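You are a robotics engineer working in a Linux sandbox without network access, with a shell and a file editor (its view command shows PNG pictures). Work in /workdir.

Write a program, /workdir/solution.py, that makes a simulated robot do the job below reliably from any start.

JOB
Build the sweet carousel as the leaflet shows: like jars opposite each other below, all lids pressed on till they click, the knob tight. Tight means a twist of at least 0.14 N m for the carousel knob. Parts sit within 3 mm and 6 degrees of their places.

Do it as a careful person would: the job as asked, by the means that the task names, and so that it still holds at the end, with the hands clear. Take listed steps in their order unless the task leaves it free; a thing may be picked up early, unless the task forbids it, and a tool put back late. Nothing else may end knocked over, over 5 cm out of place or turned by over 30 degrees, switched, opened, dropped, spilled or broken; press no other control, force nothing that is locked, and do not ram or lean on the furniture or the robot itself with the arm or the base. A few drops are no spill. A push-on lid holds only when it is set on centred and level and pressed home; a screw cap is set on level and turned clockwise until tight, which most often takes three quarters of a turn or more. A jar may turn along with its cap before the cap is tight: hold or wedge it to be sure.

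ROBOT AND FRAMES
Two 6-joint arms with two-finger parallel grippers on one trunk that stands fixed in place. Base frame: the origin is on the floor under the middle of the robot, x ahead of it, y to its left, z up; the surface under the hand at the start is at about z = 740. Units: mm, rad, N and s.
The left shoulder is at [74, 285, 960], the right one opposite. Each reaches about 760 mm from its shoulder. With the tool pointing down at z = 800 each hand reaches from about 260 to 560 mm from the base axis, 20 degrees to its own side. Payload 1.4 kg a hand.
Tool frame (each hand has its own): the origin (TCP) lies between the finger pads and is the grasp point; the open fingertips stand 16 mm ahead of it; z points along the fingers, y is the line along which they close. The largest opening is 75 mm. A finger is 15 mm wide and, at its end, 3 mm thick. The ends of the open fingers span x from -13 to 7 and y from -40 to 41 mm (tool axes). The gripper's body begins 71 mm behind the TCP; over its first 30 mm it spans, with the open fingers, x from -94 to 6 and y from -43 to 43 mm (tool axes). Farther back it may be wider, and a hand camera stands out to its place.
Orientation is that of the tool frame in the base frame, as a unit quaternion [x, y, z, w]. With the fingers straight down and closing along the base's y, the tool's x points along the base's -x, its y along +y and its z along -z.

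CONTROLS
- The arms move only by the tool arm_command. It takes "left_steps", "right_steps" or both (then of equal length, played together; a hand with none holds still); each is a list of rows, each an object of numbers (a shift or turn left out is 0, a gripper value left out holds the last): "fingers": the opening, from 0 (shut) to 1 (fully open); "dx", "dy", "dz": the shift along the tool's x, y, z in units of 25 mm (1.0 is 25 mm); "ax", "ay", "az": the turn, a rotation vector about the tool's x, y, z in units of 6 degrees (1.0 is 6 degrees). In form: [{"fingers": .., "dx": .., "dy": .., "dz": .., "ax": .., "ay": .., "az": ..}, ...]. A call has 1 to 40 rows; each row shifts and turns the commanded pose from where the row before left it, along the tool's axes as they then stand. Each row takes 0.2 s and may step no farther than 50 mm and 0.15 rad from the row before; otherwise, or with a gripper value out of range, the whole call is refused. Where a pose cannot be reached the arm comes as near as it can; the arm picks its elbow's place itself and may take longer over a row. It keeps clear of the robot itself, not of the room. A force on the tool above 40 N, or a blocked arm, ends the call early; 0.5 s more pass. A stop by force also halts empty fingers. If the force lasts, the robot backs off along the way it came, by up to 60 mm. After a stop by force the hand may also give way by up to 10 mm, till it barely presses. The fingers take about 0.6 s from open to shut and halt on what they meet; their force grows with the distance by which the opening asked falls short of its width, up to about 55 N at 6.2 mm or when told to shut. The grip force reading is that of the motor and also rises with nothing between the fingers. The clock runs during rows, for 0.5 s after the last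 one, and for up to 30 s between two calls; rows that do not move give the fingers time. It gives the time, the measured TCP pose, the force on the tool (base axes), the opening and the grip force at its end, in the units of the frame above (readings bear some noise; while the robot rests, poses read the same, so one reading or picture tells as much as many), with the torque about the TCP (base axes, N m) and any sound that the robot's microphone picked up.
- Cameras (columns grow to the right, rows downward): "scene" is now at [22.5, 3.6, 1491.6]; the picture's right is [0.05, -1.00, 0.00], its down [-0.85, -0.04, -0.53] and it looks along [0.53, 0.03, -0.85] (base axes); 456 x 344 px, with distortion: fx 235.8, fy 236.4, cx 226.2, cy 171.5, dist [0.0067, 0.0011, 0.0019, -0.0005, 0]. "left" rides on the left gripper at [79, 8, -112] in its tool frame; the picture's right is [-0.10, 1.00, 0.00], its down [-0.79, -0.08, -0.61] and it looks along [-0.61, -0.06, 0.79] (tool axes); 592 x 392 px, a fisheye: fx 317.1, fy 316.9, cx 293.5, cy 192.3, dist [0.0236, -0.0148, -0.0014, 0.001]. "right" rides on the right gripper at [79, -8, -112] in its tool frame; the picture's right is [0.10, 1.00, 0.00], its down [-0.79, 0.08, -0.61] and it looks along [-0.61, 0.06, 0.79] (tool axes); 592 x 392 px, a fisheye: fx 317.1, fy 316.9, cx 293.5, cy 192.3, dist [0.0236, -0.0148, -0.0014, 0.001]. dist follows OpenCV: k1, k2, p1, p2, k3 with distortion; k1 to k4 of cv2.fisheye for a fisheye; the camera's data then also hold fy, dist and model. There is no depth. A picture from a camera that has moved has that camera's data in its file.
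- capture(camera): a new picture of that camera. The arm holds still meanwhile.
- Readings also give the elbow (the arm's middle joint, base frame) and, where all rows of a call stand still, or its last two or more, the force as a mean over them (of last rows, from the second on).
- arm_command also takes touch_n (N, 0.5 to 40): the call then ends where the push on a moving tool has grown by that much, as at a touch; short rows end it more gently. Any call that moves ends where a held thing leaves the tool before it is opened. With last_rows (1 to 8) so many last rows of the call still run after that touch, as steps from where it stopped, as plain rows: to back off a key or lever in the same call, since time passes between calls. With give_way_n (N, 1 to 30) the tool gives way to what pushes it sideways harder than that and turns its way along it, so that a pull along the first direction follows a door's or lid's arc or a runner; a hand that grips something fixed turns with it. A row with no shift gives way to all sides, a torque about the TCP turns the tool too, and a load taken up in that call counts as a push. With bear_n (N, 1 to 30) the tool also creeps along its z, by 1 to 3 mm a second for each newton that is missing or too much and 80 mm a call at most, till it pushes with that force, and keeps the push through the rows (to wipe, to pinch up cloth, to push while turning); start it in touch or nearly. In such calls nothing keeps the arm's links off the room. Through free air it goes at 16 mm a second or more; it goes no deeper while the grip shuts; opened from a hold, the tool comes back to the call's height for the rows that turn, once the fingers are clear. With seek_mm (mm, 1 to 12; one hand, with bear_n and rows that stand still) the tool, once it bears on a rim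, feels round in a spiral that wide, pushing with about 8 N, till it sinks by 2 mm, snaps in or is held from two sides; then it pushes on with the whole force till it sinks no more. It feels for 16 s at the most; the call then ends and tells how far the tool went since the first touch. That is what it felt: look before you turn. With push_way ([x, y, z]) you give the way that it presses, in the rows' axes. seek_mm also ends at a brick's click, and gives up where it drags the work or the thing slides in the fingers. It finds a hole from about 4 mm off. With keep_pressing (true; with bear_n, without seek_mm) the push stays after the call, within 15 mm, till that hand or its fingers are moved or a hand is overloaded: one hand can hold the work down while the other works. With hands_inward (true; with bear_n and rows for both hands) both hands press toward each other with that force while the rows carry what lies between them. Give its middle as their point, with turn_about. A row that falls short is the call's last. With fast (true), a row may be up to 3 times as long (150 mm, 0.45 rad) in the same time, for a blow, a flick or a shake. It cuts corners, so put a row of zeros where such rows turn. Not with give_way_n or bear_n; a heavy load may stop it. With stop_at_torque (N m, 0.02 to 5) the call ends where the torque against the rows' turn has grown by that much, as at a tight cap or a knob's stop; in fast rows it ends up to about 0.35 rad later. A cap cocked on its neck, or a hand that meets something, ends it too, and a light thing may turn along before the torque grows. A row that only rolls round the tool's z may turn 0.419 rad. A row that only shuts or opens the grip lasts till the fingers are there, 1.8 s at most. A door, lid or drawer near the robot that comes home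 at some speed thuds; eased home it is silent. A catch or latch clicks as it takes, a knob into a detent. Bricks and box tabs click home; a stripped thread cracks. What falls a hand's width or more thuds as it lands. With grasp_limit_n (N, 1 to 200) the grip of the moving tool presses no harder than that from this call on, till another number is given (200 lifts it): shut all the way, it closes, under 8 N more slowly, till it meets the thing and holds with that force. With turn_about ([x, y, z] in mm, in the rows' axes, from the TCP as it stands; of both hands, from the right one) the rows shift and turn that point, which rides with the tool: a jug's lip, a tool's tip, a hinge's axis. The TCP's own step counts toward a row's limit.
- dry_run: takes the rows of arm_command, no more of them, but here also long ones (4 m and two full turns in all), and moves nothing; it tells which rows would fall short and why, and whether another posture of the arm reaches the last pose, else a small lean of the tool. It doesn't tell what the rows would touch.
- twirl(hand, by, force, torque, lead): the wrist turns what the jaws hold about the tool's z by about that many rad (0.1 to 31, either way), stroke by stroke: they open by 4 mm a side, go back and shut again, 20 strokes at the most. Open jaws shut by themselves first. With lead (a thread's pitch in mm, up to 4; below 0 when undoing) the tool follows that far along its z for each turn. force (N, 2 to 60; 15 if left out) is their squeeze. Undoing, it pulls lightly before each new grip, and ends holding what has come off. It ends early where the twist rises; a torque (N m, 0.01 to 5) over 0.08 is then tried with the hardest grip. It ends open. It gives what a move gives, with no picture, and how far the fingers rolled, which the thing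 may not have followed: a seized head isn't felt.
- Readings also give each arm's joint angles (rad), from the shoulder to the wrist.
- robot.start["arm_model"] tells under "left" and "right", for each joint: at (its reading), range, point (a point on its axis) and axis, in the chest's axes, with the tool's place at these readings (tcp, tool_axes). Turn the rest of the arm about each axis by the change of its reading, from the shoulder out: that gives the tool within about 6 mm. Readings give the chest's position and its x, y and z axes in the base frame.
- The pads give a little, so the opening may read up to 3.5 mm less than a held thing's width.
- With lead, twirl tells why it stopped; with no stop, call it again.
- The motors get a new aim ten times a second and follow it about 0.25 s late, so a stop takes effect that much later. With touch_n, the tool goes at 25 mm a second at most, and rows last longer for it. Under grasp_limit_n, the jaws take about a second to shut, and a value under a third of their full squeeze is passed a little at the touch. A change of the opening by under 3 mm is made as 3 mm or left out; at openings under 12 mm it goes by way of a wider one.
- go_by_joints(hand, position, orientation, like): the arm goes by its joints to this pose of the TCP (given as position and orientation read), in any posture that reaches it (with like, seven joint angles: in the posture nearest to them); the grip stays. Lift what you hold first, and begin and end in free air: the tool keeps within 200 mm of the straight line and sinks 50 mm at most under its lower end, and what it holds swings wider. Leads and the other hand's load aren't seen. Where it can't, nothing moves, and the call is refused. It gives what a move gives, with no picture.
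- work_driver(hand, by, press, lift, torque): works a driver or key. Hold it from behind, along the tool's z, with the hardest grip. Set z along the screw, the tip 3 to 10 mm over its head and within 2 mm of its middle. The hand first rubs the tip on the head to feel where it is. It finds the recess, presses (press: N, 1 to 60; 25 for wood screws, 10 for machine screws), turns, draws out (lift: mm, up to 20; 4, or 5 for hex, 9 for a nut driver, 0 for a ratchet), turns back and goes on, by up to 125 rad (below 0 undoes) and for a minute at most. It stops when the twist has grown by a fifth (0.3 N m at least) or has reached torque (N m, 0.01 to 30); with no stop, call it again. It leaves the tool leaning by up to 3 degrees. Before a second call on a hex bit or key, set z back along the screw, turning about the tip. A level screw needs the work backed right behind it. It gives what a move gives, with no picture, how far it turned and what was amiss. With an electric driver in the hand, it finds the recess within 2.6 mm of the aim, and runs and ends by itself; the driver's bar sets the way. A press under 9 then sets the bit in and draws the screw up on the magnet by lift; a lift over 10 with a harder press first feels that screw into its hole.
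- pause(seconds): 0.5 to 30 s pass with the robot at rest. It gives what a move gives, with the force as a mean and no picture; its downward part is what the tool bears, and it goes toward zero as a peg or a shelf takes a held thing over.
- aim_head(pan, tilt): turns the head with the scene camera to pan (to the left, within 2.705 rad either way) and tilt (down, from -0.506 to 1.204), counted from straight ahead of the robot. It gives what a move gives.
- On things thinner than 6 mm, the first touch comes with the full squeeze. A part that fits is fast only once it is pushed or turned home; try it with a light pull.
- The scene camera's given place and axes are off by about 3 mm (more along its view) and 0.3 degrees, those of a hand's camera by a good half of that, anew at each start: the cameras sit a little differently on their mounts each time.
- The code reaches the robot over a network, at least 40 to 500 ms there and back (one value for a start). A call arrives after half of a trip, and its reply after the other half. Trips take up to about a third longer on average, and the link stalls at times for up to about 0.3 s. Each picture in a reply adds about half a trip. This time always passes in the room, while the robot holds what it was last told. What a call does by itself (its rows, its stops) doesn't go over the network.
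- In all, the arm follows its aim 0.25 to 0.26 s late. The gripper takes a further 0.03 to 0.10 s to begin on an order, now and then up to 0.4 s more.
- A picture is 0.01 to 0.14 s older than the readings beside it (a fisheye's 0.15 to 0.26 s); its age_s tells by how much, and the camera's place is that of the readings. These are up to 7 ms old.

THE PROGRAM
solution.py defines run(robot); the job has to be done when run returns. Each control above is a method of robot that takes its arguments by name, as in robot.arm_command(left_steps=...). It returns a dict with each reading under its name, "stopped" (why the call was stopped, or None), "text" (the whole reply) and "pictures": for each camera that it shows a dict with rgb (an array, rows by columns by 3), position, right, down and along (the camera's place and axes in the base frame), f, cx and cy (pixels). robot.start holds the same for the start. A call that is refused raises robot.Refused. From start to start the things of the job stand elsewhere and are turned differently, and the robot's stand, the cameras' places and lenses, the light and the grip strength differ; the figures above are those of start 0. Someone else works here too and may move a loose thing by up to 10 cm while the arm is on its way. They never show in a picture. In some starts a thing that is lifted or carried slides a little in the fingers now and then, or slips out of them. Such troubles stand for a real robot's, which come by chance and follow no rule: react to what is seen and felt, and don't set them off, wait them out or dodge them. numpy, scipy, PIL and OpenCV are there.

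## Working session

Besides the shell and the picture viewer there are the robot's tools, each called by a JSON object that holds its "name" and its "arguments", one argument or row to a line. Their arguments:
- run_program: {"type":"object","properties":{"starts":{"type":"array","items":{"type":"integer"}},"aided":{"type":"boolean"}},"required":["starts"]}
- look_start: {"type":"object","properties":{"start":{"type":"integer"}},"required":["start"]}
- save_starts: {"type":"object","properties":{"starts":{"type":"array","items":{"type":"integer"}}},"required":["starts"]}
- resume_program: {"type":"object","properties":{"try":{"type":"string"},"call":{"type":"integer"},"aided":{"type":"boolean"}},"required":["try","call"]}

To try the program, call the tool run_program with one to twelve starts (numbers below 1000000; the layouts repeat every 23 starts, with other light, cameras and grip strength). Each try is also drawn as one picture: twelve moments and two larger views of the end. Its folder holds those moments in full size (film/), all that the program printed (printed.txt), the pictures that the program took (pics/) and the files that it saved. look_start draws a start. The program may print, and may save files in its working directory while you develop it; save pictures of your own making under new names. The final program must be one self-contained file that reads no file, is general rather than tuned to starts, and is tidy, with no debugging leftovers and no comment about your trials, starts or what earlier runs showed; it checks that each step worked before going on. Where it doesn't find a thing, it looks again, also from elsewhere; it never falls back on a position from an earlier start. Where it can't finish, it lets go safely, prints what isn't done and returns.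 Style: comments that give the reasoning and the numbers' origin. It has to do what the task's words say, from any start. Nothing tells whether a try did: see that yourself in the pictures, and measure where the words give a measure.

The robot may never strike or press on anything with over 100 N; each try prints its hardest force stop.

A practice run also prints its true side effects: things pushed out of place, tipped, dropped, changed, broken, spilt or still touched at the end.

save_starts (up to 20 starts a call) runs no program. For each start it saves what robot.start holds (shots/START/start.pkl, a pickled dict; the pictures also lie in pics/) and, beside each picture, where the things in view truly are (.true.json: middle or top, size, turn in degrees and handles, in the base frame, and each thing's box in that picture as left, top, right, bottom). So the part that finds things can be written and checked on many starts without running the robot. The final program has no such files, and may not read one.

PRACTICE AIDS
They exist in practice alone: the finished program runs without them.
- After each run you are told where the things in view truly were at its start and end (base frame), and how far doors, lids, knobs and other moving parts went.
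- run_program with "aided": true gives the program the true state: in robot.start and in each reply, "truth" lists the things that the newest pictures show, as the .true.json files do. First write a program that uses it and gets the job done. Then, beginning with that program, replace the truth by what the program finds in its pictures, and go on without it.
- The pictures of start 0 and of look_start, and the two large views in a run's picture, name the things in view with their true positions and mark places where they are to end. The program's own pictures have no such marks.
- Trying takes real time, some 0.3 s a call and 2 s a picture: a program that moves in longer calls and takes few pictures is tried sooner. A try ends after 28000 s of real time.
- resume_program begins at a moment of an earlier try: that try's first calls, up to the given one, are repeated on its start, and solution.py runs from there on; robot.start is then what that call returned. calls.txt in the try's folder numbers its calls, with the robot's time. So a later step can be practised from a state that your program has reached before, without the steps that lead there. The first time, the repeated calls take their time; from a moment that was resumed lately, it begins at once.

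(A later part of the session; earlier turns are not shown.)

```bash
cd /workdir; cat src/f_plan.py
```

```text
# ---------------------------------------------------------------- planning

CLUTTER_TOP = TABLE + 75        # the tallest loose part, the sleeve
STRETCH = 72 * DEG              # as a lean, it stands for the hold that reaches farthest
TABLE_BLOB = blob((0, 0, 0), 1e4, TABLE)
# The robot's plate as a row of discs with two small ones for its corners, the arms' bases and the head's mast.
ROBOT_BLOBS = np.array([blob((PLATE[0] - 108, y, 0), 110, PLATE[2]) for y in np.linspace(108 - PLATE[1], PLATE[1] - 108, 13)]
                       + [blob((PLATE[0] - 18, side * (PLATE[1] - 18), 0), 24, PLATE[2]) for side in (1, -1)]
                       + [blob(shoulder(hand) + [0, y, -100], 58, 45) for hand in SIDE for y in (-45, 45)]
                       + [blob(shoulder(hand), 66, 45) for hand in SIDE] + [blob((-20, 0, 1200), 50, 400)])
# The room that each tier takes up with its jars: radius, bottom and top above the table.
LADEN_TIERS = {"large tier": (98, 43, 122), "small tier": (82, 148, 215)}


def part_blobs(part, T):
    return [blob(apply(T, [0, 0, (bottom + top) / 2]), radius, (top - bottom) / 2 + radius * np.sin(tilt(T)))
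            for radius, bottom, top in part.kind.solids]


def as_blobs(balls):
    return np.c_[balls[:, :3], np.zeros((len(balls), 2)), balls[:, 3]]


def fingertip_pose(point, heading, lean):
    R = attitude(heading, lean)
    return frame(point - R @ FINGERTIP, R)


def grasp_pose(place, kind, heading, lean):
    """The tool pose that holds a part standing at this place."""
    radius, usual, highest = kind.grip
    # The camera's middle is 156 mm from the fingertips, and level with them at a lean of 60 degrees. As it sinks,
    # the grip moves up to keep it 25 mm above the table, or at least 20.5.
    stretched, lean = lean == STRETCH, min(lean, 60 * DEG - np.arcsin(max((TABLE + 20.5 - place[2] - highest) / 156, -1)))
    # The pad lies ahead of the fingertips' corner by half a fingertip when the tool points down, and evenly about it
    # at 45 degrees. Where no more lean is to be had, the last bit of reach comes from pinching short of the middle.
    ahead = -radius / 3 if stretched else 7.5 * (lean / (45 * DEG) - 1)
    height = np.clip(TABLE + 25 - 156 * np.sin(60 * DEG - lean) - place[2], usual, highest)
    # Tipped backward, the other corner of the 15 mm wide fingertips is the lowest.
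    height += 15 * np.sin(max(-lean, 0))
    return fingertip_pose(place + height * UP + ahead * ray(heading), heading, lean)


def usual_hold(kind, lean):
    """A part's pose in the tool after it was taken from the table with this lean."""
    return invert(grasp_pose(TABLE * UP, kind, 0.0, lean)) @ frame(TABLE * UP)


def tool_for(hold, place, heading):
    """The tool pose, at this heading, that stands a part with this pose in the tool upright at a place."""
    R = level(frame(R=attitude(heading, 0)) @ hold)[:3, :3] @ hold[:3, :3].T
    R = turn(2, heading - heading_of(R)) @ R
    return frame(place - R @ hold[:3, 3], R)


def heading_of(T):
    return bearing(T[:3, 1]) - np.pi / 2


def open_width(kind, spare=11):
    return min(FULL_OPENING, 2 * (kind.grip[0] + spare))


def hover_height(kind):
    """How far above its hold the hand waits: fingertips over the part's top, and far enough for an even descent."""
    return max(25, kind.solids[-1][2] - kind.grip[1] + 8)


class Planner:
    """Answers where an arm has room, for the things as they are believed to stand when it is made, or as they will
    stand by the time that the leaflet calls for the kind named until."""

    def __init__(self, world, arm, until="washer"):
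        self.arm = arm
        other = next(a for a in world.arms.values() if a is not arm)
        built = list(KINDS)[1:list(KINDS).index(until)]
        # A lid that has clicked is one piece with its jar.
        entries = [(part.parent if part.clicked else part, b) for part in world.parts
                   if part.chain()[-1].parent is not arm and not (part.name in built and world.loose(part))
                   for b in part_blobs(part, part.pose())]
        entries += [(None, blob(foot.place() + (bottom + top) / 2 * UP, radius, (top - bottom) / 2))
                    for name, (radius, bottom, top) in LADEN_TIERS.items() if name in built for foot in world.named("foot")]
        entries += [("table", TABLE_BLOB)] + [(None, b) for b in (*ROBOT_BLOBS, *world.backdrop)]
        self.owners, self.blobs = [owner for owner, _ in entries], np.array([b for _, b in entries])
        self.other_arm = as_blobs(np.vstack(other.balls(other.pose(), other.opening)))[::2]

    def but(self, spared):
        return self.blobs[[not any(owner is s for s in spared) for owner in self.owners]]

    def blobs_at(self, T, opening):
        """The fingers, and the rest of the hand and forearm. The upper arm starts on the robot, so it is left out."""
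        fingers, rest = self.arm.balls(T, opening)
        return as_blobs(fingers), as_blobs(rest[:-4])

    def room(self, T, opening, gone=(), touched=(), cargo=None):
        """The least gap of the arm with its tool at T. Parts that are gone do not count; those that are touched
        count for the arm but not for its fingers. cargo is a held part with its pose in the tool."""
        fingers, rest = self.blobs_at(T, opening)
        least = min(gaps(fingers, self.but((*gone, *touched))).min(), gaps(rest, self.but(gone)).min())
        if gaps(rest, ROBOT_BLOBS).min() < 70:
            # The robot refuses poses in which, by its own readings, the hand comes within about 12 mm of it.
            as_read = self.blobs_at(forward(self.arm.hand, self.arm.joints_for(T))[0], opening)
            least = min(least, gaps(np.vstack(as_read), ROBOT_BLOBS).min() - 12)
        if cargo:
            least = min(least, gaps(np.array(part_blobs(cargo[0], T @ cargo[1])), self.but(gone)).min())
        return least

    def strain(self, poses, opening, **spared):
        """A cost for standing at all of these poses: it grows as gaps and joint ranges run out; inf if they do."""
        joints = min(self.arm.room_in_joints(T) for T in poses)
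        if joints < .05:
            return np.inf
        room = min(self.room(T, opening, **spared) for T in poses)
        # Reaching far across the robot's front takes the arm close by the other one.
        across = max(0, SIDE[self.arm.hand] * bearing(poses[0][:3, 3] - shoulder(self.arm.hand)) - 50 * DEG)
        return np.inf if room < 2 else .05 / joints + (8 / min(room, 25)) ** 2 + (across / (12 * DEG)) ** 2

    def best_heading(self, place, poses_at, opening, **spared):
        """The least strain and its heading. The arm likes to work in its own plane."""
        own = bearing(place - shoulder(self.arm.hand))
        best = np.inf, own
        for off in np.outer([0, 7, 14, 22, 31, 41, 52, 65, 80, 100], [DEG, -DEG]).ravel()[1:]:
            if .6 * off ** 2 < best[0]:
                best = min(best, (.6 * off ** 2 + self.strain(poses_at(own + off), opening, **spared), own + off))
        return best

    def pick(self, part, lean, place=None, gone=()):
        """The least strain of taking a part (from another place, if given) with this lean, and the heading for it."""
        gone, place = (gone, part.place()) if place is None else ((part,), place)

        def poses(heading):
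            T = grasp_pose(place, part.kind, heading, lean)
            return [T, shifted(T, hover_height(part.kind) * UP)]
        # Nothing else may stand where the fingers pass as they shut.
        return self.best_heading(place, poses, (open_width(part.kind), 0), touched=(part, "table"), gone=gone)

    def setting(self, part, hold, seat):
        """The least strain of setting a part into a seat, the heading for it, and the height from which the part
        must slide down by itself: on the spindle, the gripper's body stops the hand early."""
        place, top, options = seat.place(), max(seat.catches, default=0), []
        # A slide of up to 80 mm makes no sound, and it starts 20 mm or more below the last catch.
        for slide in range(0, int(np.clip(min(seat.catches, default=0) - 20, 0, 80)) + 1, 10):
            strain, heading = self.best_heading(
                place, lambda heading: [tool_for(hold, place + height * UP, heading) for height in (top + 22, slide)],
                open_width(part.kind, 7), gone=(part,), touched=(seat.host or "table",))
            options.append((strain + slide / 30, heading, slide))
            if strain < .5:
                break
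        return cheapest(options)

    def route(self, goal, opening):
        """Tool poses that lead to the goal with the most room, up to 30 mm, by the shortest of a few detours."""
        arm, start = self.arm, self.arm.pose()
        cargo = arm.held and (arm.held, arm.held.local)
        hub = shoulder(arm.hand)

        def room(T):
            others = gaps(as_blobs(np.vstack(arm.balls(T, opening)))[::3], self.other_arm).min() - 20
            return min(self.room(T, opening, cargo=cargo), others)

        def via(T, radius, height):
            out = min(radius, apart(T[:3, 3], hub)) * ray(bearing(T[:3, 3] - hub))
            return frame([*(hub + out)[:2], max(height, T[2, 3])], T[:3, :3])

        def astray(T):
            return shifted(T, dice.normal(100 * UP - 50 * ray(heading_of(T)), 60))

        def length(stops):
            return sum(np.linalg.norm(a[:3, 3] - b[:3, 3]) for a, b in zip(stops, stops[1:]))

        ways, dice = [[start, goal]], np.random.default_rng(0)
        for radius, height in itertools.product((900, 420, 340, 270), (0, 900, 960, 1010, 1060)):
            a, b = via(start, radius, height), via(goal, radius, height)
            ways += [[start, a, goal], [start, b, goal], [start, a, b, goal]]
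        ways.sort(key=length)
        # Where the carousel blocks all plain detours, random ones find a way round it.
        plain = len(ways)
        for _ in range(150):
            a, b = astray(start), astray(goal)
            ways += [[start, via(b, 340, 1010), b, goal], [start, a, via(a, 340, 1010), goal], [start, a, b, goal]]
        # Near either end the path need only be as free as that end is, and gain room as it leaves it.
        ends = [(T[:3, 3], np.array([room(T) - 2, arm.room_in_joints(T) - .02])) for T in (start, goal)]
        best = -22, None
        for i, stops in enumerate(ways):
            poses, spare = arm.swing(stops, 32), np.inf
            for T in poses[::-4] + poses:
                gap, joints = np.min([(30, 0), *(free + np.linalg.norm(T[:3, 3] - end) / [7, 400] for end, free in ends)], 0)
                spare = min(spare, room(T) - gap) if arm.room_in_joints(T) >= joints else -np.inf
                if spare <= best[0]:
                    break
            else:
                best = spare, poses
            if best[0] >= (0 if i < plain else -5):
                break
        if best[1] is None:
            raise Trouble(f"the {arm.hand} arm has no free way")
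        return best[1]
```

```bash
cd /workdir; cat src/g_hands.py
```

```text
# ---------------------------------------------------------------- looking about, taking and setting down

class Hands:
    """The basic skills. One arm works at a time while the other waits at its own side."""

    def __init__(self, robot):
        self.robot, self.world = robot, World(robot)
        self.arms = list(self.world.arms.values())

    def planner(self, arm, *until):
        return Planner(self.world, arm, *until)

    # -- moving about

    def rest_pose(self, arm):
        """Folded and swung outward, where the arm hides nothing from the head."""
        side, ahead = -SIDE[arm.hand], bearing(self.world.middle)
        angle = side * (1.15 + max(side * ahead, 0))
        return frame(shoulder(arm.hand) + 240 * ray(angle) + 45 * UP, attitude(angle, 0))

    def park(self, arm):
        if arm.short_of(self.rest_pose(arm)) > 40:
            arm.follow(self.planner(arm).route(self.rest_pose(arm), arm.opening))

    def travel(self, arm, goal, opening=None):
        for other in self.arms:
            if other is not arm:
                self.park(other)
        for tolerance in (8, 8, 12):
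            arm.follow(self.planner(arm).route(goal, max(arm.opening, opening or 0)), opening)
            if arm.short_of(goal) < tolerance:
                return
        raise Trouble(f"the {arm.hand} arm doesn't get where it is sent")

    def unfold(self):
        """Before anything is known, each hand draws back above the spindle's height, and only then swings aside."""
        for arm in self.arms:
            start, rest = arm.pose(), self.rest_pose(arm)
            angle = bearing(start[:3, 3] - shoulder(arm.hand))
            back = frame(shoulder(arm.hand) + 240 * ray(angle) + 45 * UP, start[:3, :3])
            arm.follow(arm.swing([start, back, rest], 35))

    def withdraw(self, arm, *touched):
        """Draws the open fingers back and up, clear of what they were at."""
        start, planner = arm.pose(), self.planner(arm)
        ways = [up * UP - back * ray(heading_of(start)) for back, up in ((45, 45), (20, 50), (60, 20), (0, 50), (50, 0))]
        strains = [planner.strain([shifted(start, u * way) for u in (.5, 1)], arm.opening, touched=touched) for way in ways]
        arm.move(shifted(start, ways[np.argmin(strains + .3 * np.arange(len(ways)))]), step=20)

    # -- finding

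    def peek(self, arm, place, distance=300, slope=45 * DEG, aside=0.0):
        """Looks at a place with a hand's camera, from about this far and this steeply, if the arm can."""
        planner, own = self.planner(arm), bearing(place - shoulder(arm.hand))
        options = []
        for off, more, further in itertools.product(np.arange(-60, 61, 20) * DEG, np.array([0, -12, 12, -24]) * DEG, (0, 50, 100)):
            # The middle of the free view lies 22 degrees ahead of the tool's z.
            R = attitude(own + aside + off, max(68 * DEG - slope - more, 0))
            eye = place - (distance + further) * (np.cos(slope + more) * ray(own + aside + off) - np.sin(slope + more) * UP)
            options.append((abs(off) + 2 * abs(more) + further / 150, frame(eye - R @ arm.mount[:3, 3], R)))
        poses = (T for _, T in sorted(options, key=lambda option: option[0])
                 if T[2, 3] > CLUTTER_TOP + 40 and arm.room_in_joints(T) > .1 and planner.room(T, FULL_OPENING) > 35)
        for T in itertools.islice(poses, 3):
            with suppress(Trouble):
                self.travel(arm, T, FULL_OPENING)
                return self.world.look(arm.hand)

    def nearest_arms(self, place):
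        return sorted(self.arms, key=lambda arm: apart(place, shoulder(arm.hand)))

    def peek_at(self, part, aside):
        return self.peek(self.nearest_arms(part.place())[0], part.place(), 260, 55 * DEG, aside)

    def views(self):
        """Looks at the table from one side after another, pausing after each."""
        world = self.world
        yield world.look("scene")
        for aside, part in itertools.product((0, .7), world.parts):
            if part.lost:
                yield self.peek_at(part, aside)
        for arm in self.arms:
            self.park(arm)
        yield world.look("scene")
        for arm in self.arms:
            own = bearing(world.middle - shoulder(arm.hand))
            for off, radius in ((0, 600), (.6, 550), (1.2, 400), (0, 330), (-.6, 500)):
                yield self.peek(arm, np.r_[(shoulder(arm.hand) + radius * ray(own - SIDE[arm.hand] * off))[:2], TABLE], 330, 55 * DEG)
            self.park(arm)
        pan, down = self.robot.start["head pan, tilt"]
        for aside in (.6, -.6):
            self.robot.aim_head(pan=pan + aside, tilt=down)
            world.look("scene")
            yield self.robot.aim_head(pan=pan, tilt=down)

    def absent(self, names):
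        """Those of these kinds of which a part is missing, or has shown in just one picture."""
        return [name for name in names if KINDS[name].count > sum(
            not part.lost and not part.origin for part in self.world.named(name))]

    def find(self, names):
        """Looks about till all parts of these kinds are known."""
        world, views = self.world, self.views()
        while self.absent(names):
            if next(views, self) is self:
                world.ghosts.clear()
                raise Trouble("can't find the " + ", ".join(self.absent(names)))
            # A find that no closer look bears out would keep the real part from being looked for.
            for part in [part for part in world.parts if part.name in names]:
                for aside in (0, .7):
                    if part.origin:
                        self.peek_at(part, aside)
                if part.origin:
                    world.lose(part)

    def survey(self):
        """Finds the parts. Seeing them through its own camera from two sides also calibrates each arm."""
        world = self.world
        self.unfold()
        world.look("scene")
        for arm in self.arms:
            places = sorted((part.place() for part in world.parts), key=lambda place: apart(place, shoulder(arm.hand)))
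            self.peek(arm, np.mean(places[:8] or [world.middle], 0), 330, 60 * DEG, .3)
            self.peek(arm, world.middle + 40 * UP, 330, 38 * DEG)
        try:
            self.find(KINDS)
        except Trouble as trouble:
            print(f"Starting although it {trouble}.")
        world.area = ConvexHull([*grid(world.middle, 60, 30)[:, :2], *(part.place()[:2] for part in world.parts if not part.lost)]).equations

    # -- taking

    def reach(self, arm, part, lean, heading):
        """Brings the open fingers round a part. False if it turns out to stand elsewhere, so that a new plan is needed."""
        world, kind, planner, planned = self.world, part.kind, self.planner(arm), part.place()
        opening = open_width(kind)

        def above(height):
            return shifted(grasp_pose(part.place(), kind, heading, lean), height * UP)

        # The first look is from above all the clutter, since things may have been moved meanwhile.
        rise = max(CLUTTER_TOP + 15 - TABLE - kind.grip[1], hover_height(kind) + 20)
        views = [shifted(above(rise), -back * ray(heading)) for back in np.array([1, .6, .3, 0]) * (15 + rise * np.tan(lean))]
        views = [T for T in views if not part.seat and arm.room_in_joints(T) > .05 and planner.room(T, opening) > 15]
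        for view in views[:1] + [None]:
            self.travel(arm, above(hover_height(kind)) if view is None else view, opening)
            world.look(arm.hand)
            if not world.seen(part) and part.seat:
                self.confirm(arm, part)
                self.travel(arm, above(hover_height(kind)), opening)
            elif world.missed(part) or view is None and self.spread(part, arm) > 2:
                world.lose(part)
            if part.lost or apart(part.place(), planned) > 12 or self.planner(arm).room(above(0), opening, touched=(part, "table")) < 1:
                return False
        allowance = np.zeros(3)
        for _ in range(4):
            arm.move(shifted(above(0), allowance), free=False)
            miss = (above(0) - arm.pose())[:3, 3]
            lowest = min(ball[2] - ball[3] for ball in arm.balls(arm.pose(), opening)[0])
            if np.linalg.norm(miss) < 4.5 and lowest < part.place()[2] + kind.solids[-1][2] - 3:
                return True
            if np.linalg.norm(miss) > 14:
                break
            # Far out, the joints' friction alone makes the hand miss by some millimetres, partly alike each time.
            allowance += .6 * miss
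            arm.move(above(hover_height(kind)))
        self.back_off(arm, part, f"the hand stopped short of the {part.name}")

    def back_off(self, arm, part, why):
        arm.grip(open_width(part.kind))
        self.withdraw(arm, part)
        self.world.belief.loosen(part, play(2, 2, 2) if part.seat else play(8))
        raise Trouble(why)

    def pinch(self, arm, part, force):
        arm.grip(0, grasp_limit_n=force)
        # The pads give by up to 3.5 mm.
        if not -5 < arm.opening - 2 * part.kind.grip[0] < 2.5:
            self.back_off(arm, part, f"the fingers closed to {arm.opening:.0f} mm on the {part.name}")

    def take(self, arm, part, lean):
        """Picks a part up, unless it turns out to stand elsewhere."""
        heading = self.planner(arm).pick(part, lean)[1]
        if not self.reach(arm, part, lean, heading):
            return False
        # A tier is heavy for its narrow hub; 35 N hold everything else with a wide margin. At full stretch the pads
        # meet a part short of its middle, where a hard grip would squeeze it away.
        self.pinch(arm, part, 200 if part.kind.pockets else 15 if lean == STRETCH else 35)
        # The fingers bring the part to their middle and square it to their faces.
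        T, tool = part.pose(), arm.pose()
        across = tool[:3, 1] @ T[:3, :3]
        skew = np.cross(across, UP)
        held = T @ nudge(np.r_[0, 0, 0, skew * across[2]])
        held[:3, 3] -= tool[:3, 1] * (tool[:3, 1] @ (apply(held, [0, 0, part.kind.grip[1] + 4]) - tool[:3, 3]))
        kept = np.eye(6)
        kept[:3, :3] -= np.outer(across, across)
        kept[3:, 3:] -= np.outer(skew, skew)
        part.hang(arm, held, kept, play(.3, .3, .5))
        arm.held = part
        self.lift(arm)
        return True

    def lift(self, arm):
        """From a seat a part must come straight up. From the table it leaves up and back, or, if it lies partly
        under the robot's plate, toward where it gains room."""
        part, start, planner = arm.held, arm.pose(), self.planner(arm)

        def room(way):
            mid, end = (planner.room(shifted(start, u * way), arm.opening, cargo=(part, part.local)) for u in (.5, 1))
            return min(mid + 5, end, 5) if arm.room_in_joints(shifted(start, way)) > 0 else -99

        rise = hover_height(part.kind) * UP
        asides = [-15 * ray(heading_of(start))] + [far * ray(angle * DEG) for far in (30, 60) for angle in range(0, 360, 45)]
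        way = rise if part.seat else max((rise + 15 * UP + aside for aside in asides), key=room)
        arm.move(shifted(start, way), step=15, free=not part.seat)

    def still_holds(self, arm):
        arm.grip(0)
        return arm.opening > 10

    # -- setting down

    def spread(self, part, host):
        """How well a part's place is known across its host's axis: the standard deviation in the worse direction."""
        mapping = part.motion_against(host)[:2]
        return np.sqrt(np.linalg.eigvalsh(mapping @ self.world.belief.cov @ mapping.T).max())

    def inspect(self, arm, seat, spread):
        """Looks at the held part over its seat. The hand's camera judges distance poorly, so the head helps out."""
        world, part = self.world, arm.held
        hosts = seat.host.chain() if seat.host else []
        stack = [other for other in world.parts if hosts and hosts[-1] in other.chain()]
        part_seen, stack_seen = False, not hosts
        for camera in (arm.hand, "scene"):
            world.look(camera)
            part_seen, stack_seen = part_seen or world.seen(part), stack_seen or any(map(world.seen, stack))
            if seat.tier() and world.missed(seat.host):
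                world.jostle(seat.host, spun=15)
            elif part_seen and stack_seen and (not hosts or self.spread(part, seat.host) < spread):
                return
        if not stack_seen:
            world.belief.loosen(hosts[-1], play(35))
            raise Trouble("the carousel isn't where it was")
        if not part_seen:
            raise Trouble(f"the {part.name} doesn't show in the hand")

    def lower(self, arm, seat):
        """Brings the held part over a seat and lowers it in as far as the hand can go."""
        part, top = arm.held, max(seat.catches, default=0)

        def plan():
            strain, heading, slide = self.planner(arm).setting(part, part.local, seat)
            if strain == np.inf:
                raise Trouble(f"the {part.name} can't be set down as it is held")
            return heading, slide

        def at(height, aside=0):
            return tool_for(part.local, seat.place() + height * UP + aside, heading)

        heading, slide = plan()
        self.travel(arm, at(top + 30))
        self.inspect(arm, seat, 3)
        heading, slide = plan()
        arm.move(at(top + 7))
        if seat.catches:
            self.inspect(arm, seat, .6)
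            # The joints' friction swallows small corrections, so each is made with a fresh run-up.
            for _ in range(3):
                if apart(part.place(), seat.place()) > .8:
                    arm.move(at(top + 28))
                    arm.move(at(top + 7))
        try:
            for catch in seat.catches:
                # The soft arm presses with about 2 N if the part catches. Circling then lets it find the way in,
                # mostly nearer and farther, which the hand's camera judges worst.
                arm.move(at(catch - 9), free=False)
                for farther in (-2, -5.5, 2, 5.5, None):
                    if (part.place() - seat.place())[2] < catch - min(5, .62 * catch):
                        break
                    if farther is None:
                        raise Trouble(f"the {part.name} catches on its way down")
                    arm.follow([at(catch - 2, farther * ray(heading) + 3 * np.sin(np.pi * u) ** .5 * ray(4 * np.pi * u))
                                for u in np.arange(1, 13) / 12.01], free=False, push=1.5)
                self.world.centred(part, seat)
            if min(seat.catches, default=9) > slide + 8:
                arm.move(at(slide - 3), free=False)
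        except Trouble:
            if self.still_holds(arm):
                arm.move(at(top + 30), free=False)
            raise

    def let_go(self, arm, seat):
        """Opens the fingers and draws them away. Till a picture shows it, the part is only roughly in its seat."""
        part = arm.held
        if seat.host:
            self.world.jostle(seat.host)
        part.seat, arm.held = seat, None
        part.settle(play(1.2, 2.2, 2.5, 10 * bool(part.kind.pockets)) * (seat.play > 0))
        arm.grip(open_width(part.kind, 7))
        self.withdraw(arm, part, seat.host or "table")
        if not seat.host:
            part.seat, part.credit = None, 1

    def confirm(self, arm, part):
        """Looks whether a part on the carousel sits in its seat, from other sides too before it says no."""
        if part.clicked:
            # A lid that has clicked is one piece with its jar, which is what may be out of place.
            part.fitted, part = True, part.parent
        world, seat, ever_seen = self.world, part.seat, False
        middle = seat.place() + part.kind.solids[-1][2] / 2 * UP
        for view in ("here", .5, "scene", -.5):
            if view in ("here", "scene"):
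                world.look(arm.hand if view == "here" else view)
            else:
                self.peek(arm, middle, 220, 35 * DEG, view)
            ever_seen |= world.seen(part)
            # The job allows 3 mm and 6 degrees; a loaded tier leans by up to 4 degrees on the spindle.
            off = part.local[:3, 3] - seat.spot
            part.fitted = (world.seen(part) and np.hypot(*off[:2]) < 2.4 and abs(off[2]) < 2.2
                           and tilt(part.local) < (5.5 if part.kind.pockets else 4) * DEG)
            if part.fitted:
                part.settle(play(0, spun=10 if part.spin_unknown() else 2))
                return
            if not world.seen(part):
                world.jostle(part, spun=15)
                world.belief.loosen(part, play(3, 4, 5))
        if not ever_seen:
            self.world.lose(part)
        raise Trouble(f"the {part.name} doesn't sit in its place")

    def free_spot(self, arm, part, hold, taker=None, lean=None):
        """A seat on the table where the arm can set a part down, and the taker, if any, can get it with this lean
        when its turn comes."""
        arms = [arm, taker or arm]
        now, later = self.planner(arm), self.planner(arms[1], part.name)
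        places = grid(self.world.middle, 700, 25)
        places = places[self.world.outside(places) <= 0]
        columns = np.array([blob(place, part.kind.solids[0][0], 100) for place in places])
        room = np.min([gaps(columns, planner.but((part, "table"))).min(1) for planner in (now, later)], 0)
        # An arm is most at ease about 450 mm from its shoulder.
        unease = np.max([abs(apart(places, shoulder(a.hand)) - 450) for a in arms], 0) - 4 * np.minimum(room, 45)
        reachable = (i for i in np.argsort(unease) if room[i] > 12 and arm.room_in_joints(
            tool_for(hold, places[i] + 30 * UP, bearing(places[i] - shoulder(arm.hand)))) > .1)
        options = [(np.inf, None)]
        for i in itertools.islice(reachable, 0, 60, 2):
            seat = Seat(None, places[i], (), play(1, spun=2))
            strain = now.setting(part, hold, seat)[0] + 10 / room[i]
            options.append((strain + (later.pick(part, lean, places[i])[0] if taker else 0), seat))
        strain, seat = cheapest(options)
        if strain == np.inf:
            raise Trouble(f"there is no free spot for the {part.name}")
        return seat

    def empty_hands(self):
        """After a mishap: stands what is still held on the table, and notes what has slipped away."""
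        for arm in self.arms:
            part = arm.held
            if part and self.still_holds(arm):
                seat = self.free_spot(arm, part, part.local)
                self.lower(arm, seat)
                self.let_go(arm, seat)
            elif part:
                self.world.lose(part)
                arm.held = None
```

```bash
cd /workdir; cat src/h_job.py
```

```text
# ---------------------------------------------------------------- the job

# How far the hand may lean. Tipped backward, it lifts its camera over the robot's plate, for parts that stand by it.
EASY_LEANS = np.array([32, 38, 44, 50, 53, 56]) * DEG
LEANS = np.r_[EASY_LEANS, np.array([25, 60, 15, 64, 68, 0, -15]) * DEG, STRETCH]
LIDS = ("white lid", "blue lid")
HEMMED_IN = 2.5         # the strain of a pick with about 5 mm to spare
# Heights above the foot's underside: the top of the threaded stud, and the spindle's shoulder below it.
STUD_TOP, SHOULDER = 221.0, 208.0
# The knob rests 4 mm down on the stud and is tight with its underside about on the shoulder.
KNOB_REST, KNOB_PITCH = STUD_TOP - 4, 1.25
POCKET_FLOOR, POCKET_DEPTH = 3.0, 7.0
LID_DEPTH = 7.6         # how far a lid comes down over its jar: 7 mm when set on, 8.3 when pressed home
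TIPS_APART = 14.0       # the opening for pressing with both fingertips


class Job(Hands):
    def fitted(self, *names):
        return [part for name in names for part in self.world.named(name) if part.fitted]

    def facing(self, arm, tier, place):
        """The turn of a tier that brings this place on it to the side nearest the arm."""
        return wrap(bearing(shoulder(arm.hand) - tier.place()) - bearing(place - tier.place()))

    def far_round(self, arm, tier, place):
        """A cost for working far round a tier, where the spindle and the jars get between the camera and the place."""
        return (self.facing(arm, tier, place) / (100 * DEG)) ** 4

    @staticmethod
    def bother(angle):
        """What turning a tier by this angle costs, on the scale of the planner's strain."""
        return 1 + .4 * abs(angle) if angle else 0

    # -- from the table into a seat

    def settings(self, arm, part, seats):
        """For each lean, the best (cost, seat, turn of its tier) for this arm to set such a part into."""
        options = {lean: [] for lean in LEANS}
        tier, ways = seats[0].tier(), [(seats, 0)]
        if tier:
            seat = min(seats, key=lambda seat: abs(self.facing(arm, tier, seat.place())))
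            if abs(self.facing(arm, tier, seat.place())) > 20 * DEG:
                ways.append(([seat], self.facing(arm, tier, seat.place())))
        for some, angle in ways:
            with (tier or part).turned(angle):
                planner = self.planner(arm)
                for seat, lean in itertools.product(some, LEANS):
                    strain = planner.setting(part, usual_hold(part.kind, lean), seat)[0]
                    strain += self.far_round(arm, tier, seat.place()) if tier else 0
                    options[lean].append((strain + self.bother(angle), seat, angle))
        return {lean: cheapest(options[lean]) for lean in LEANS}

    def plans(self, parts, seats):
        """Ways to get on with these like parts, each a cost and an action with its arguments."""
        picks, sets = {}, {}
        for arm in self.arms:
            planner = self.planner(arm)
            for lean, setting in self.settings(arm, parts[0], seats).items():
                # At a middling lean the hand's camera sees both the sides and the tops of things.
                unease = ((lean - 38 * DEG) / (35 * DEG)) ** 2
                picks[arm, lean] = cheapest((planner.pick(part, lean)[0] + unease + part.grudge(arm, lean), part) for part in parts)
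                sets[arm, lean] = setting[0] + unease, *setting[1:]
        for (arm, lean), (cost, part) in picks.items():
            more, seat, angle = sets[arm, lean]
            yield (cost + more, self.turn_tier, seat.tier(), angle) if angle else (cost + more, self.bring, arm, part, lean, seat)
        # A part that no single hold can bring to its seat is first stood where a better hold can be had.
        giver = min(picks, key=lambda key: picks[key][0])
        taker = min((key for key in sets if 0 < key[1] <= 50 * DEG), key=lambda key: sets[key][0])
        yield picks[giver][0] + sets[taker][0] + 2.5, self.hand_on, picks[giver][1], *giver, *taker

    def advance(self, seats):
        """Does the next thing toward fitting one more part. seats lists, for each kind, the seats that it may take."""
        self.find(seats)
        if any(self.make_room(part) for part in self.movable() if part.name not in seats):
            return
        waiting = [part for name in seats for part in self.world.named(name) if not part.fitted]
        # A part that sits badly blocks its seat, so it is set anew first.
        waiting = [part for part in waiting if part.seat] or waiting
        kinds = {part.name: [other for other in waiting if other.name == part.name] for part in waiting}
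        cost, action, *arguments = cheapest(plan for name, parts in kinds.items() for plan in self.plans(parts, seats[name]))
        if cost < np.inf:
            action(*arguments)
        elif not self.clear_way(waiting[0]):
            self.peek(self.nearest_arms(waiting[0].place())[0], waiting[0].place())
            raise Trouble(f"no arm can bring the {waiting[0].name} to its place")

    def movable(self):
        """The parts that may be stood elsewhere on the table for a while; four attempts are the most for each."""
        return [part for part in self.world.parts if part.kind.grip and self.world.loose(part) and not part.lost and part.moves < 4]

    def easiest_pick(self, part, *until, gone=()):
        """The least strain of taking a part, with the heading, the arm and the lean for it."""
        return cheapest((*planner.pick(part, lean, gone=gone), planner.arm, lean)
                        for planner in (self.planner(arm, *until) for arm in self.arms) for lean in LEANS)

    def make_room(self, part):
        """Moves a part that is wanted later, if the growing carousel would hem it in. True if something was moved."""
        later = [self.planner(arm, part.name) for arm in self.nearest_arms(part.place())]
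        if any(planner.pick(part, lean)[0] < HEMMED_IN for lean in LEANS for planner in later):
            return False
        now, later = self.easiest_pick(part)[0], self.easiest_pick(part, part.name)[0]
        return self.move_aside(part) if now + 1 < later else later == np.inf and self.clear_way(part)

    def clear_way(self, part):
        """Moves the neighbour that is most in the way of taking a part, if it is the neighbours that prevent it."""
        others = [other for other in self.movable() if other is not part]
        strain, heading, arm, lean = self.easiest_pick(part, gone=others)
        if strain + 1 >= self.easiest_pick(part)[0]:
            return False
        hand = as_blobs(np.vstack(arm.balls(grasp_pose(part.place(), part.kind, heading, lean), open_width(part.kind))))
        return self.move_aside(min(others, key=lambda other: gaps(hand, np.array(part_blobs(other, other.pose()))).min()))

    def move_aside(self, part):
        strain, _, arm, lean = self.easiest_pick(part)
        if strain < np.inf:
            self.hand_on(part, arm, lean, self.nearest_arms(self.world.named("foot")[0].place())[0], 38 * DEG)
        return strain < np.inf

    def hand_on(self, part, arm, lean, taker, its_lean):
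        part.moves += 1
        seat = self.free_spot(arm, part, usual_hold(part.kind, lean), taker, its_lean)
        self.bring(arm, part, lean, seat)

    def bring(self, arm, part, lean, seat):
        part.attempts.append((arm, lean))
        if not self.take(arm, part, lean):
            return
        arm.last_lid = part if part.name in LIDS and seat.host else None
        for tries_left in (2, 1, 0):
            try:
                self.lower(arm, seat)
                if part.name == "knob" and seat.host:
                    self.start_thread(arm, seat)
                break
            except Trouble as trouble:
                holds = self.still_holds(arm)
                # What slips out right over its seat has most likely dropped into it.
                if not holds and seat.host and apart(part.place(), seat.place()) < 5:
                    break
                if not holds or not tries_left:
                    raise
                print(f"Once more, as {trouble}.")
        self.let_go(arm, seat)
        if seat.host:
            self.confirm(arm, part)

    # -- turning a tier

    def turn_tier(self, tier, angle):
        """Turns a tier toward this angle by leading one of its jars round; a fingertip on the plate would slip."""

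        def heading(arm, jar):
            # Halfway between the arm's own plane and facing the spindle.
            own = bearing(jar.place() - shoulder(arm.hand))
            return own + wrap(bearing(tier.place() - jar.place()) - own) / 2

        def at(arm, jar, lean, turned=0.0):
            with tier.turned(turned):
                return grasp_pose(jar.place(), jar.kind, heading(arm, jar), lean)

        jars, options = [part for part in self.world.parts if part.parent is tier and part.fitted], [(np.inf,)]
        for arm in self.arms:
            worst = dict.fromkeys(itertools.product(jars, EASY_LEANS), 0)
            for share in np.linspace(0, 1, 6):
                with tier.turned(share * angle):
                    planner = self.planner(arm)
                    for jar, lean in worst:
                        poses = [shifted(at(arm, jar, lean), height * UP) for height in (0, hover_height(jar.kind))]
                        strain = planner.strain(poses, open_width(jar.kind), touched=(jar, tier))
                        worst[jar, lean] = max(worst[jar, lean], strain + self.far_round(arm, tier, jar.place()))
                options += [(strain + 3 * (1 - share), arm, *how, share * angle) for how, strain in worst.items() if share > .3]
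        strain, *how = cheapest(options)
        if strain == np.inf:
            raise Trouble(f"no arm can turn the {tier.name}")
        arm, jar, lean, angle = how
        if not self.reach(arm, jar, lean, heading(arm, jar)):
            return
        self.pinch(arm, jar, 15)
        hold = invert(arm.pose()) @ jar.pose()
        try:
            arm.follow([at(arm, jar, lean, u * angle) for u in pace(abs(angle) / .2)], free=False, rest=2)
        finally:
            before, after = (bearing(place - tier.place()) for place in (jar.place(), (arm.pose() @ hold)[:3, 3]))
            tier.spin_by(after - before, 0)
            self.world.jostle(jar, spun=15)
            arm.grip(open_width(jar.kind, 7))
            self.withdraw(arm, jar, tier)
        self.confirm(arm, jar)

    def learn_spin(self, arm, tier):
        if tier.spin_unknown():
            self.world.look("scene")
        for aside in (0, .6, -.6):
            if tier.spin_unknown():
                self.peek(arm, tier.place(), 280, 45 * DEG, aside)
        if tier.spin_unknown():
            raise Trouble(f"can't see how the {tier.name} is turned")

    # -- pressing a lid home

    def pressing_pose(self, arm, lid, lean, height=0):
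        top = apply(lid.pose(), [0, 0, lid.kind.solids[0][2]])
        return fingertip_pose(top + height * UP, bearing(top - shoulder(arm.hand)), lean)

    def pressings(self, lid):
        """Ways to press a lid, each (cost, turn of its tier, arm, lean, lid). An upright, near hand pushes hardest."""
        tier = lid.seat.tier()
        for arm in self.arms:
            facing = self.facing(arm, tier, lid.place())
            for angle in (0, facing) if abs(facing) > 15 * DEG else (0,):
                with tier.turned(angle):
                    planner = self.planner(arm)
                    poses = {lean: [self.pressing_pose(arm, lid, lean, height) for height in (-5, 25)]
                             for lean in np.arange(5, 41, 5) * DEG}
                for lean, (low, high) in poses.items():
                    # Lids click at up to 18 N. Off to the side, the push also turns the tier.
                    weak = max(0, 23 + 3 * lid.failures - arm.strength(low)) / 3
                    aside = ((facing - angle) / (55 * DEG / (1 + lid.failures))) ** 4
                    strain = planner.strain([low, high], TIPS_APART, touched=lid.chain()[:2])
                    yield strain + weak + aside + self.bother(angle), angle, arm, lean, lid

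    def press(self, arm, lean, lid):
        self.travel(arm, self.pressing_pose(arm, lid, lean, 25), TIPS_APART)
        self.world.belief.loosen(lid, play(1, 1, 1.5))
        self.confirm(arm, lid)
        self.travel(arm, self.pressing_pose(arm, lid, lean, 25), TIPS_APART)
        touch, force, arm.last_lid = self.pressing_pose(arm, lid, lean), 6, lid
        try:
            # A light push first tips the tier as far as it goes. Each harder one starts from where the arm's links
            # have given way to.
            down = arm.eased(lambda u: shifted(touch, 25 * (1 - u) * UP), 12)
            arm.follow(down + [touch] * 3, free=False, push=[0] * len(down) + [2, 4, force])
            touch = arm.pose()
            for more in np.unique(np.minimum([17, 21, 25, 29], arm.strength(touch))):
                arm.follow([shifted(touch, (arm.pose() - touch)[2, 3] * UP)] * 4, free=False,
                           push=np.linspace(force, more, 5)[1:], rest=2)
                force = more
                if lid.clicked:
                    break
            arm.follow([touch] * 5, free=False, push=np.linspace(force, 0, 6)[1:], rest=0)
        except Trouble as trouble:
            print(f"Pressing ended early, as {trouble}.")
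        self.world.jostle(lid, spun=15)
        self.withdraw(arm, *lid.chain()[:2])
        self.world.belief.loosen(lid, play(1, 1, 1.5))
        self.confirm(arm, lid)
        lid.fast = lid.clicked
        if not lid.fast:
            lid.failures += 1
            # After two presses without a click it is lifted off and set on anew.
            lid.fitted = lid.failures % 2 == 1
            raise Trouble(f"the {lid.name} did not click at {force:.0f} N")

    # -- screwing the knob on
    # The hand can't point straight down at that height, so it leans and swings about the spindle instead of rolling.

    def start_thread(self, arm, seat):
        """Turns the knob a little while it is still held, so that its thread bites before the fingers open."""
        planner, hold, heading = self.planner(arm), arm.held.local, heading_of(arm.pose())

        def at(angle):
            return tool_for(hold, seat.place() - 4 * UP, heading - angle)

        angle = next((angle for angle in np.arange(60, 20, -10) * DEG
                      if planner.strain([at(angle)], arm.opening, touched=(seat.host,)) < 2), 20 * DEG)
        arm.follow([at(u * angle) for u in pace(angle / .09)], free=False)

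    def swings(self, knob):
        """Ways to work the knob, each (cost, arm, lean, how far the hand can swing to either side)."""
        for arm in self.arms:
            planner, own = self.planner(arm), bearing(knob.place() - shoulder(arm.hand))
            for lean, span in itertools.product(np.arange(30, 61, 6) * DEG, np.arange(20, 61, 10) * DEG):
                poses = [grasp_pose(knob.place(), knob.kind, own + u * span, lean) for u in (1, -1, 0)]
                yield planner.strain(poses, open_width(knob.kind, 6), touched=knob.chain()) + 2 / span, arm, lean, span

    def screw(self):
        """Step: turns the knob clockwise, stroke by stroke, till the pads slip on it."""
        if not self.stack("knob", KNOB_REST):
            return False
        world, knob = self.world, self.fitted("knob")[0]
        if knob.fast:
            return True
        cost, arm, lean, span = cheapest(self.swings(knob))
        if cost == np.inf:
            raise Trouble("no arm can turn the knob")
        own, opening = bearing(knob.place() - shoulder(arm.hand)), open_width(knob.kind, 6)
        sink = KNOB_PITCH * span / np.pi

        def at(angle, height=0):
            return grasp_pose(knob.place() + height * UP, knob.kind, own + angle, lean)

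        self.travel(arm, shifted(at(span, 25), -15 * ray(own + span)), opening)
        world.look(arm.hand)
        arm.move(at(span))
        firm = 0
        try:
            # Half as many strokes again as the thread's length calls for.
            for stroke in range(int(1.5 * (KNOB_REST - SHOULDER) / sink) + 4):
                self.pinch(arm, knob, 45)
                # The stroke ends before it has slowed down, as the twist in the pads relaxes within a second.
                reply = arm.follow([at(span * (1 - 2 * u), -1 - sink * u) for u in pace(2 * span / .13)[:-3]], free=False, rest=0)
                # Turning freely, the joints' friction reads as up to 0.1 N m; at 45 N the pads slip at about 0.3.
                firm = firm + 1 if reply[arm.hand + "_moment"][2] > .22 else 0
                knob.local[2, 3] = max(SHOULDER + .5, knob.local[2, 3] - sink * (firm == 0))
                world.belief.loosen(knob, play(0, .5))
                # After the last stroke the hand swings back only halfway, where it has most room to leave.
                back = span if firm == 2 else 2 * span
                arm.follow([at(u * back - span) for u in pace(back / .145)], opening)
                if firm == 2:
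                    break
                if stroke % 6 == 5:
                    world.look(arm.hand)
        finally:
            arm.grip(opening)
            self.withdraw(arm, knob)
        knob.seat = knob.seat._replace(spot=np.array([0, 0, SHOULDER + 1]))
        world.belief.loosen(knob, play(.5, 2.5, 1.5))
        world.jostle(self.fitted("small tier")[0], spun=15)
        if firm < 2:
            raise Trouble("the knob turns without getting tight")
        self.confirm(arm, knob)
        knob.fast = True
        return True

    # -- the steps: each call does one more thing, and tells whether the step is complete

    def stack(self, name, height):
        """Step: threads a part onto the spindle, to rest with its underside at this height."""
        if not self.fitted(name):
            self.find(["foot"])
            catches = tuple(edge - height for edge in (STUD_TOP, SHOULDER) if edge > height)
            # The holes are up to 0.4 mm wider than the spindle, which lets a tier lean by a few degrees.
            loose = play(.5, .6, 2.5) if KINDS[name].pockets else play(.3, .4, .7)
            self.advance({name: [Seat(self.world.named("foot")[0], np.array([0, 0, height]), catches, loose)]})
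        return bool(self.fitted(name))

    def fill(self, tier_name, *names):
        """Step: stands jars in a tier's pockets. With two kinds, those alike go opposite each other."""
        tier = self.fitted(tier_name)[0]
        pockets = [Seat(tier, np.r_[place, POCKET_FLOOR], (POCKET_DEPTH,), play(.7, .4, .7)) for place in tier.kind.pockets]
        filled = {i: jar.name for i, pocket in enumerate(pockets) for jar in self.fitted(*names)
                  if np.array_equal(jar.seat.spot, pocket.spot)}
        if len(filled) < len(pockets):
            self.learn_spin(self.nearest_arms(tier.place())[0], tier)
            self.advance({name: [pocket for i, pocket in enumerate(pockets) if i not in filled
                                 and all((other == name) == ((i - k) % len(names) == 0) for k, other in filled.items())]
                          for name in names if len(self.fitted(name)) < KINDS[name].count})
        return len(filled) == len(pockets)

    def cap(self, name, *jar_names):
        """Step: sets a lid on each jar and presses it till it clicks. The tier is turned only when nothing is handy."""
        jars, lids = self.fitted(*jar_names), self.fitted(name)
        bare = [jar for jar in jars if not any(lid.parent is jar for lid in lids)]
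        if not bare and all(lid.fast for lid in lids):
            return True
        tier = jars[0].parent
        self.learn_spin(self.nearest_arms(tier.place())[0], tier)
        ways = [way for lid in lids if not lid.fast for way in self.pressings(lid)]
        cost, angle, *how = cheapest(ways + [(1e9, 0)])
        if how and not angle:
            self.press(*how)
        elif bare:
            self.advance({name: [Seat(jar, np.array([0, 0, jar.kind.solids[-1][2] - LID_DEPTH]), (LID_DEPTH,), play(.3, .7, 1))
                                 for jar in bare]})
        elif how:
            self.turn_tier(tier, angle)
        else:
            raise Trouble(f"no arm can press the {name}")
        return False

    def persist(self, steps):
        """Works on the first of these steps that isn't complete, till all are. So a mishap to an earlier step is
        mended too. It gives up when the same trouble comes for the fifth time."""
        troubles = []
        for _ in range(50):
            try:
                self.empty_hands()
                if all(step(*arguments) for _, step, *arguments in steps):
                    return
            except (Trouble, self.robot.Refused) as trouble:
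                troubles.append(str(trouble))
                if troubles.count(str(trouble)) == 5:
                    raise Trouble(trouble)
                print(f"Trying again, as {trouble}.")
        raise Trouble("it does not get on")

    def finish(self):
        """Leaves nothing in the fingers and both arms clear of the table."""
        for action, *arguments in [(self.empty_hands,)] + [(self.park, arm) for arm in self.arms]:
            try:
                action(*arguments)
            except (Trouble, self.robot.Refused) as trouble:
                print(f"While clearing the hands: {trouble}.")

    def steps(self):
        """The leaflet's steps; the foot already stands on the table. Each part rests on the one before it."""
        return [("the washer", self.stack, "washer", 35),
                ("the large tier", self.stack, "large tier", 43),
                ("the large jars", self.fill, "large tier", "grape jar", "lemon jar"),
                ("the white lids", self.cap, "white lid", "grape jar", "lemon jar"),
                ("the sleeve", self.stack, "sleeve", 73),
                ("the small tier", self.stack, "small tier", 148),
                ("the knob", self.screw),
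                ("the mint jars", self.fill, "small tier", "mint jar"),
                ("the blue lids", self.cap, "blue lid", "mint jar")]


def run(robot):
    job = Job(robot)
    steps, done = job.steps(), 0
    try:
        job.survey()
        for done, (what, *_) in enumerate(steps):
            job.persist(steps[:done + 1])
            print(f"Done: {what}.")
    except (Trouble, robot.Refused) as trouble:
        print(f"Giving up, as {trouble}. Not done: {', '.join(what for what, *_ in steps[done:])}.")
    finally:
        job.finish()
```

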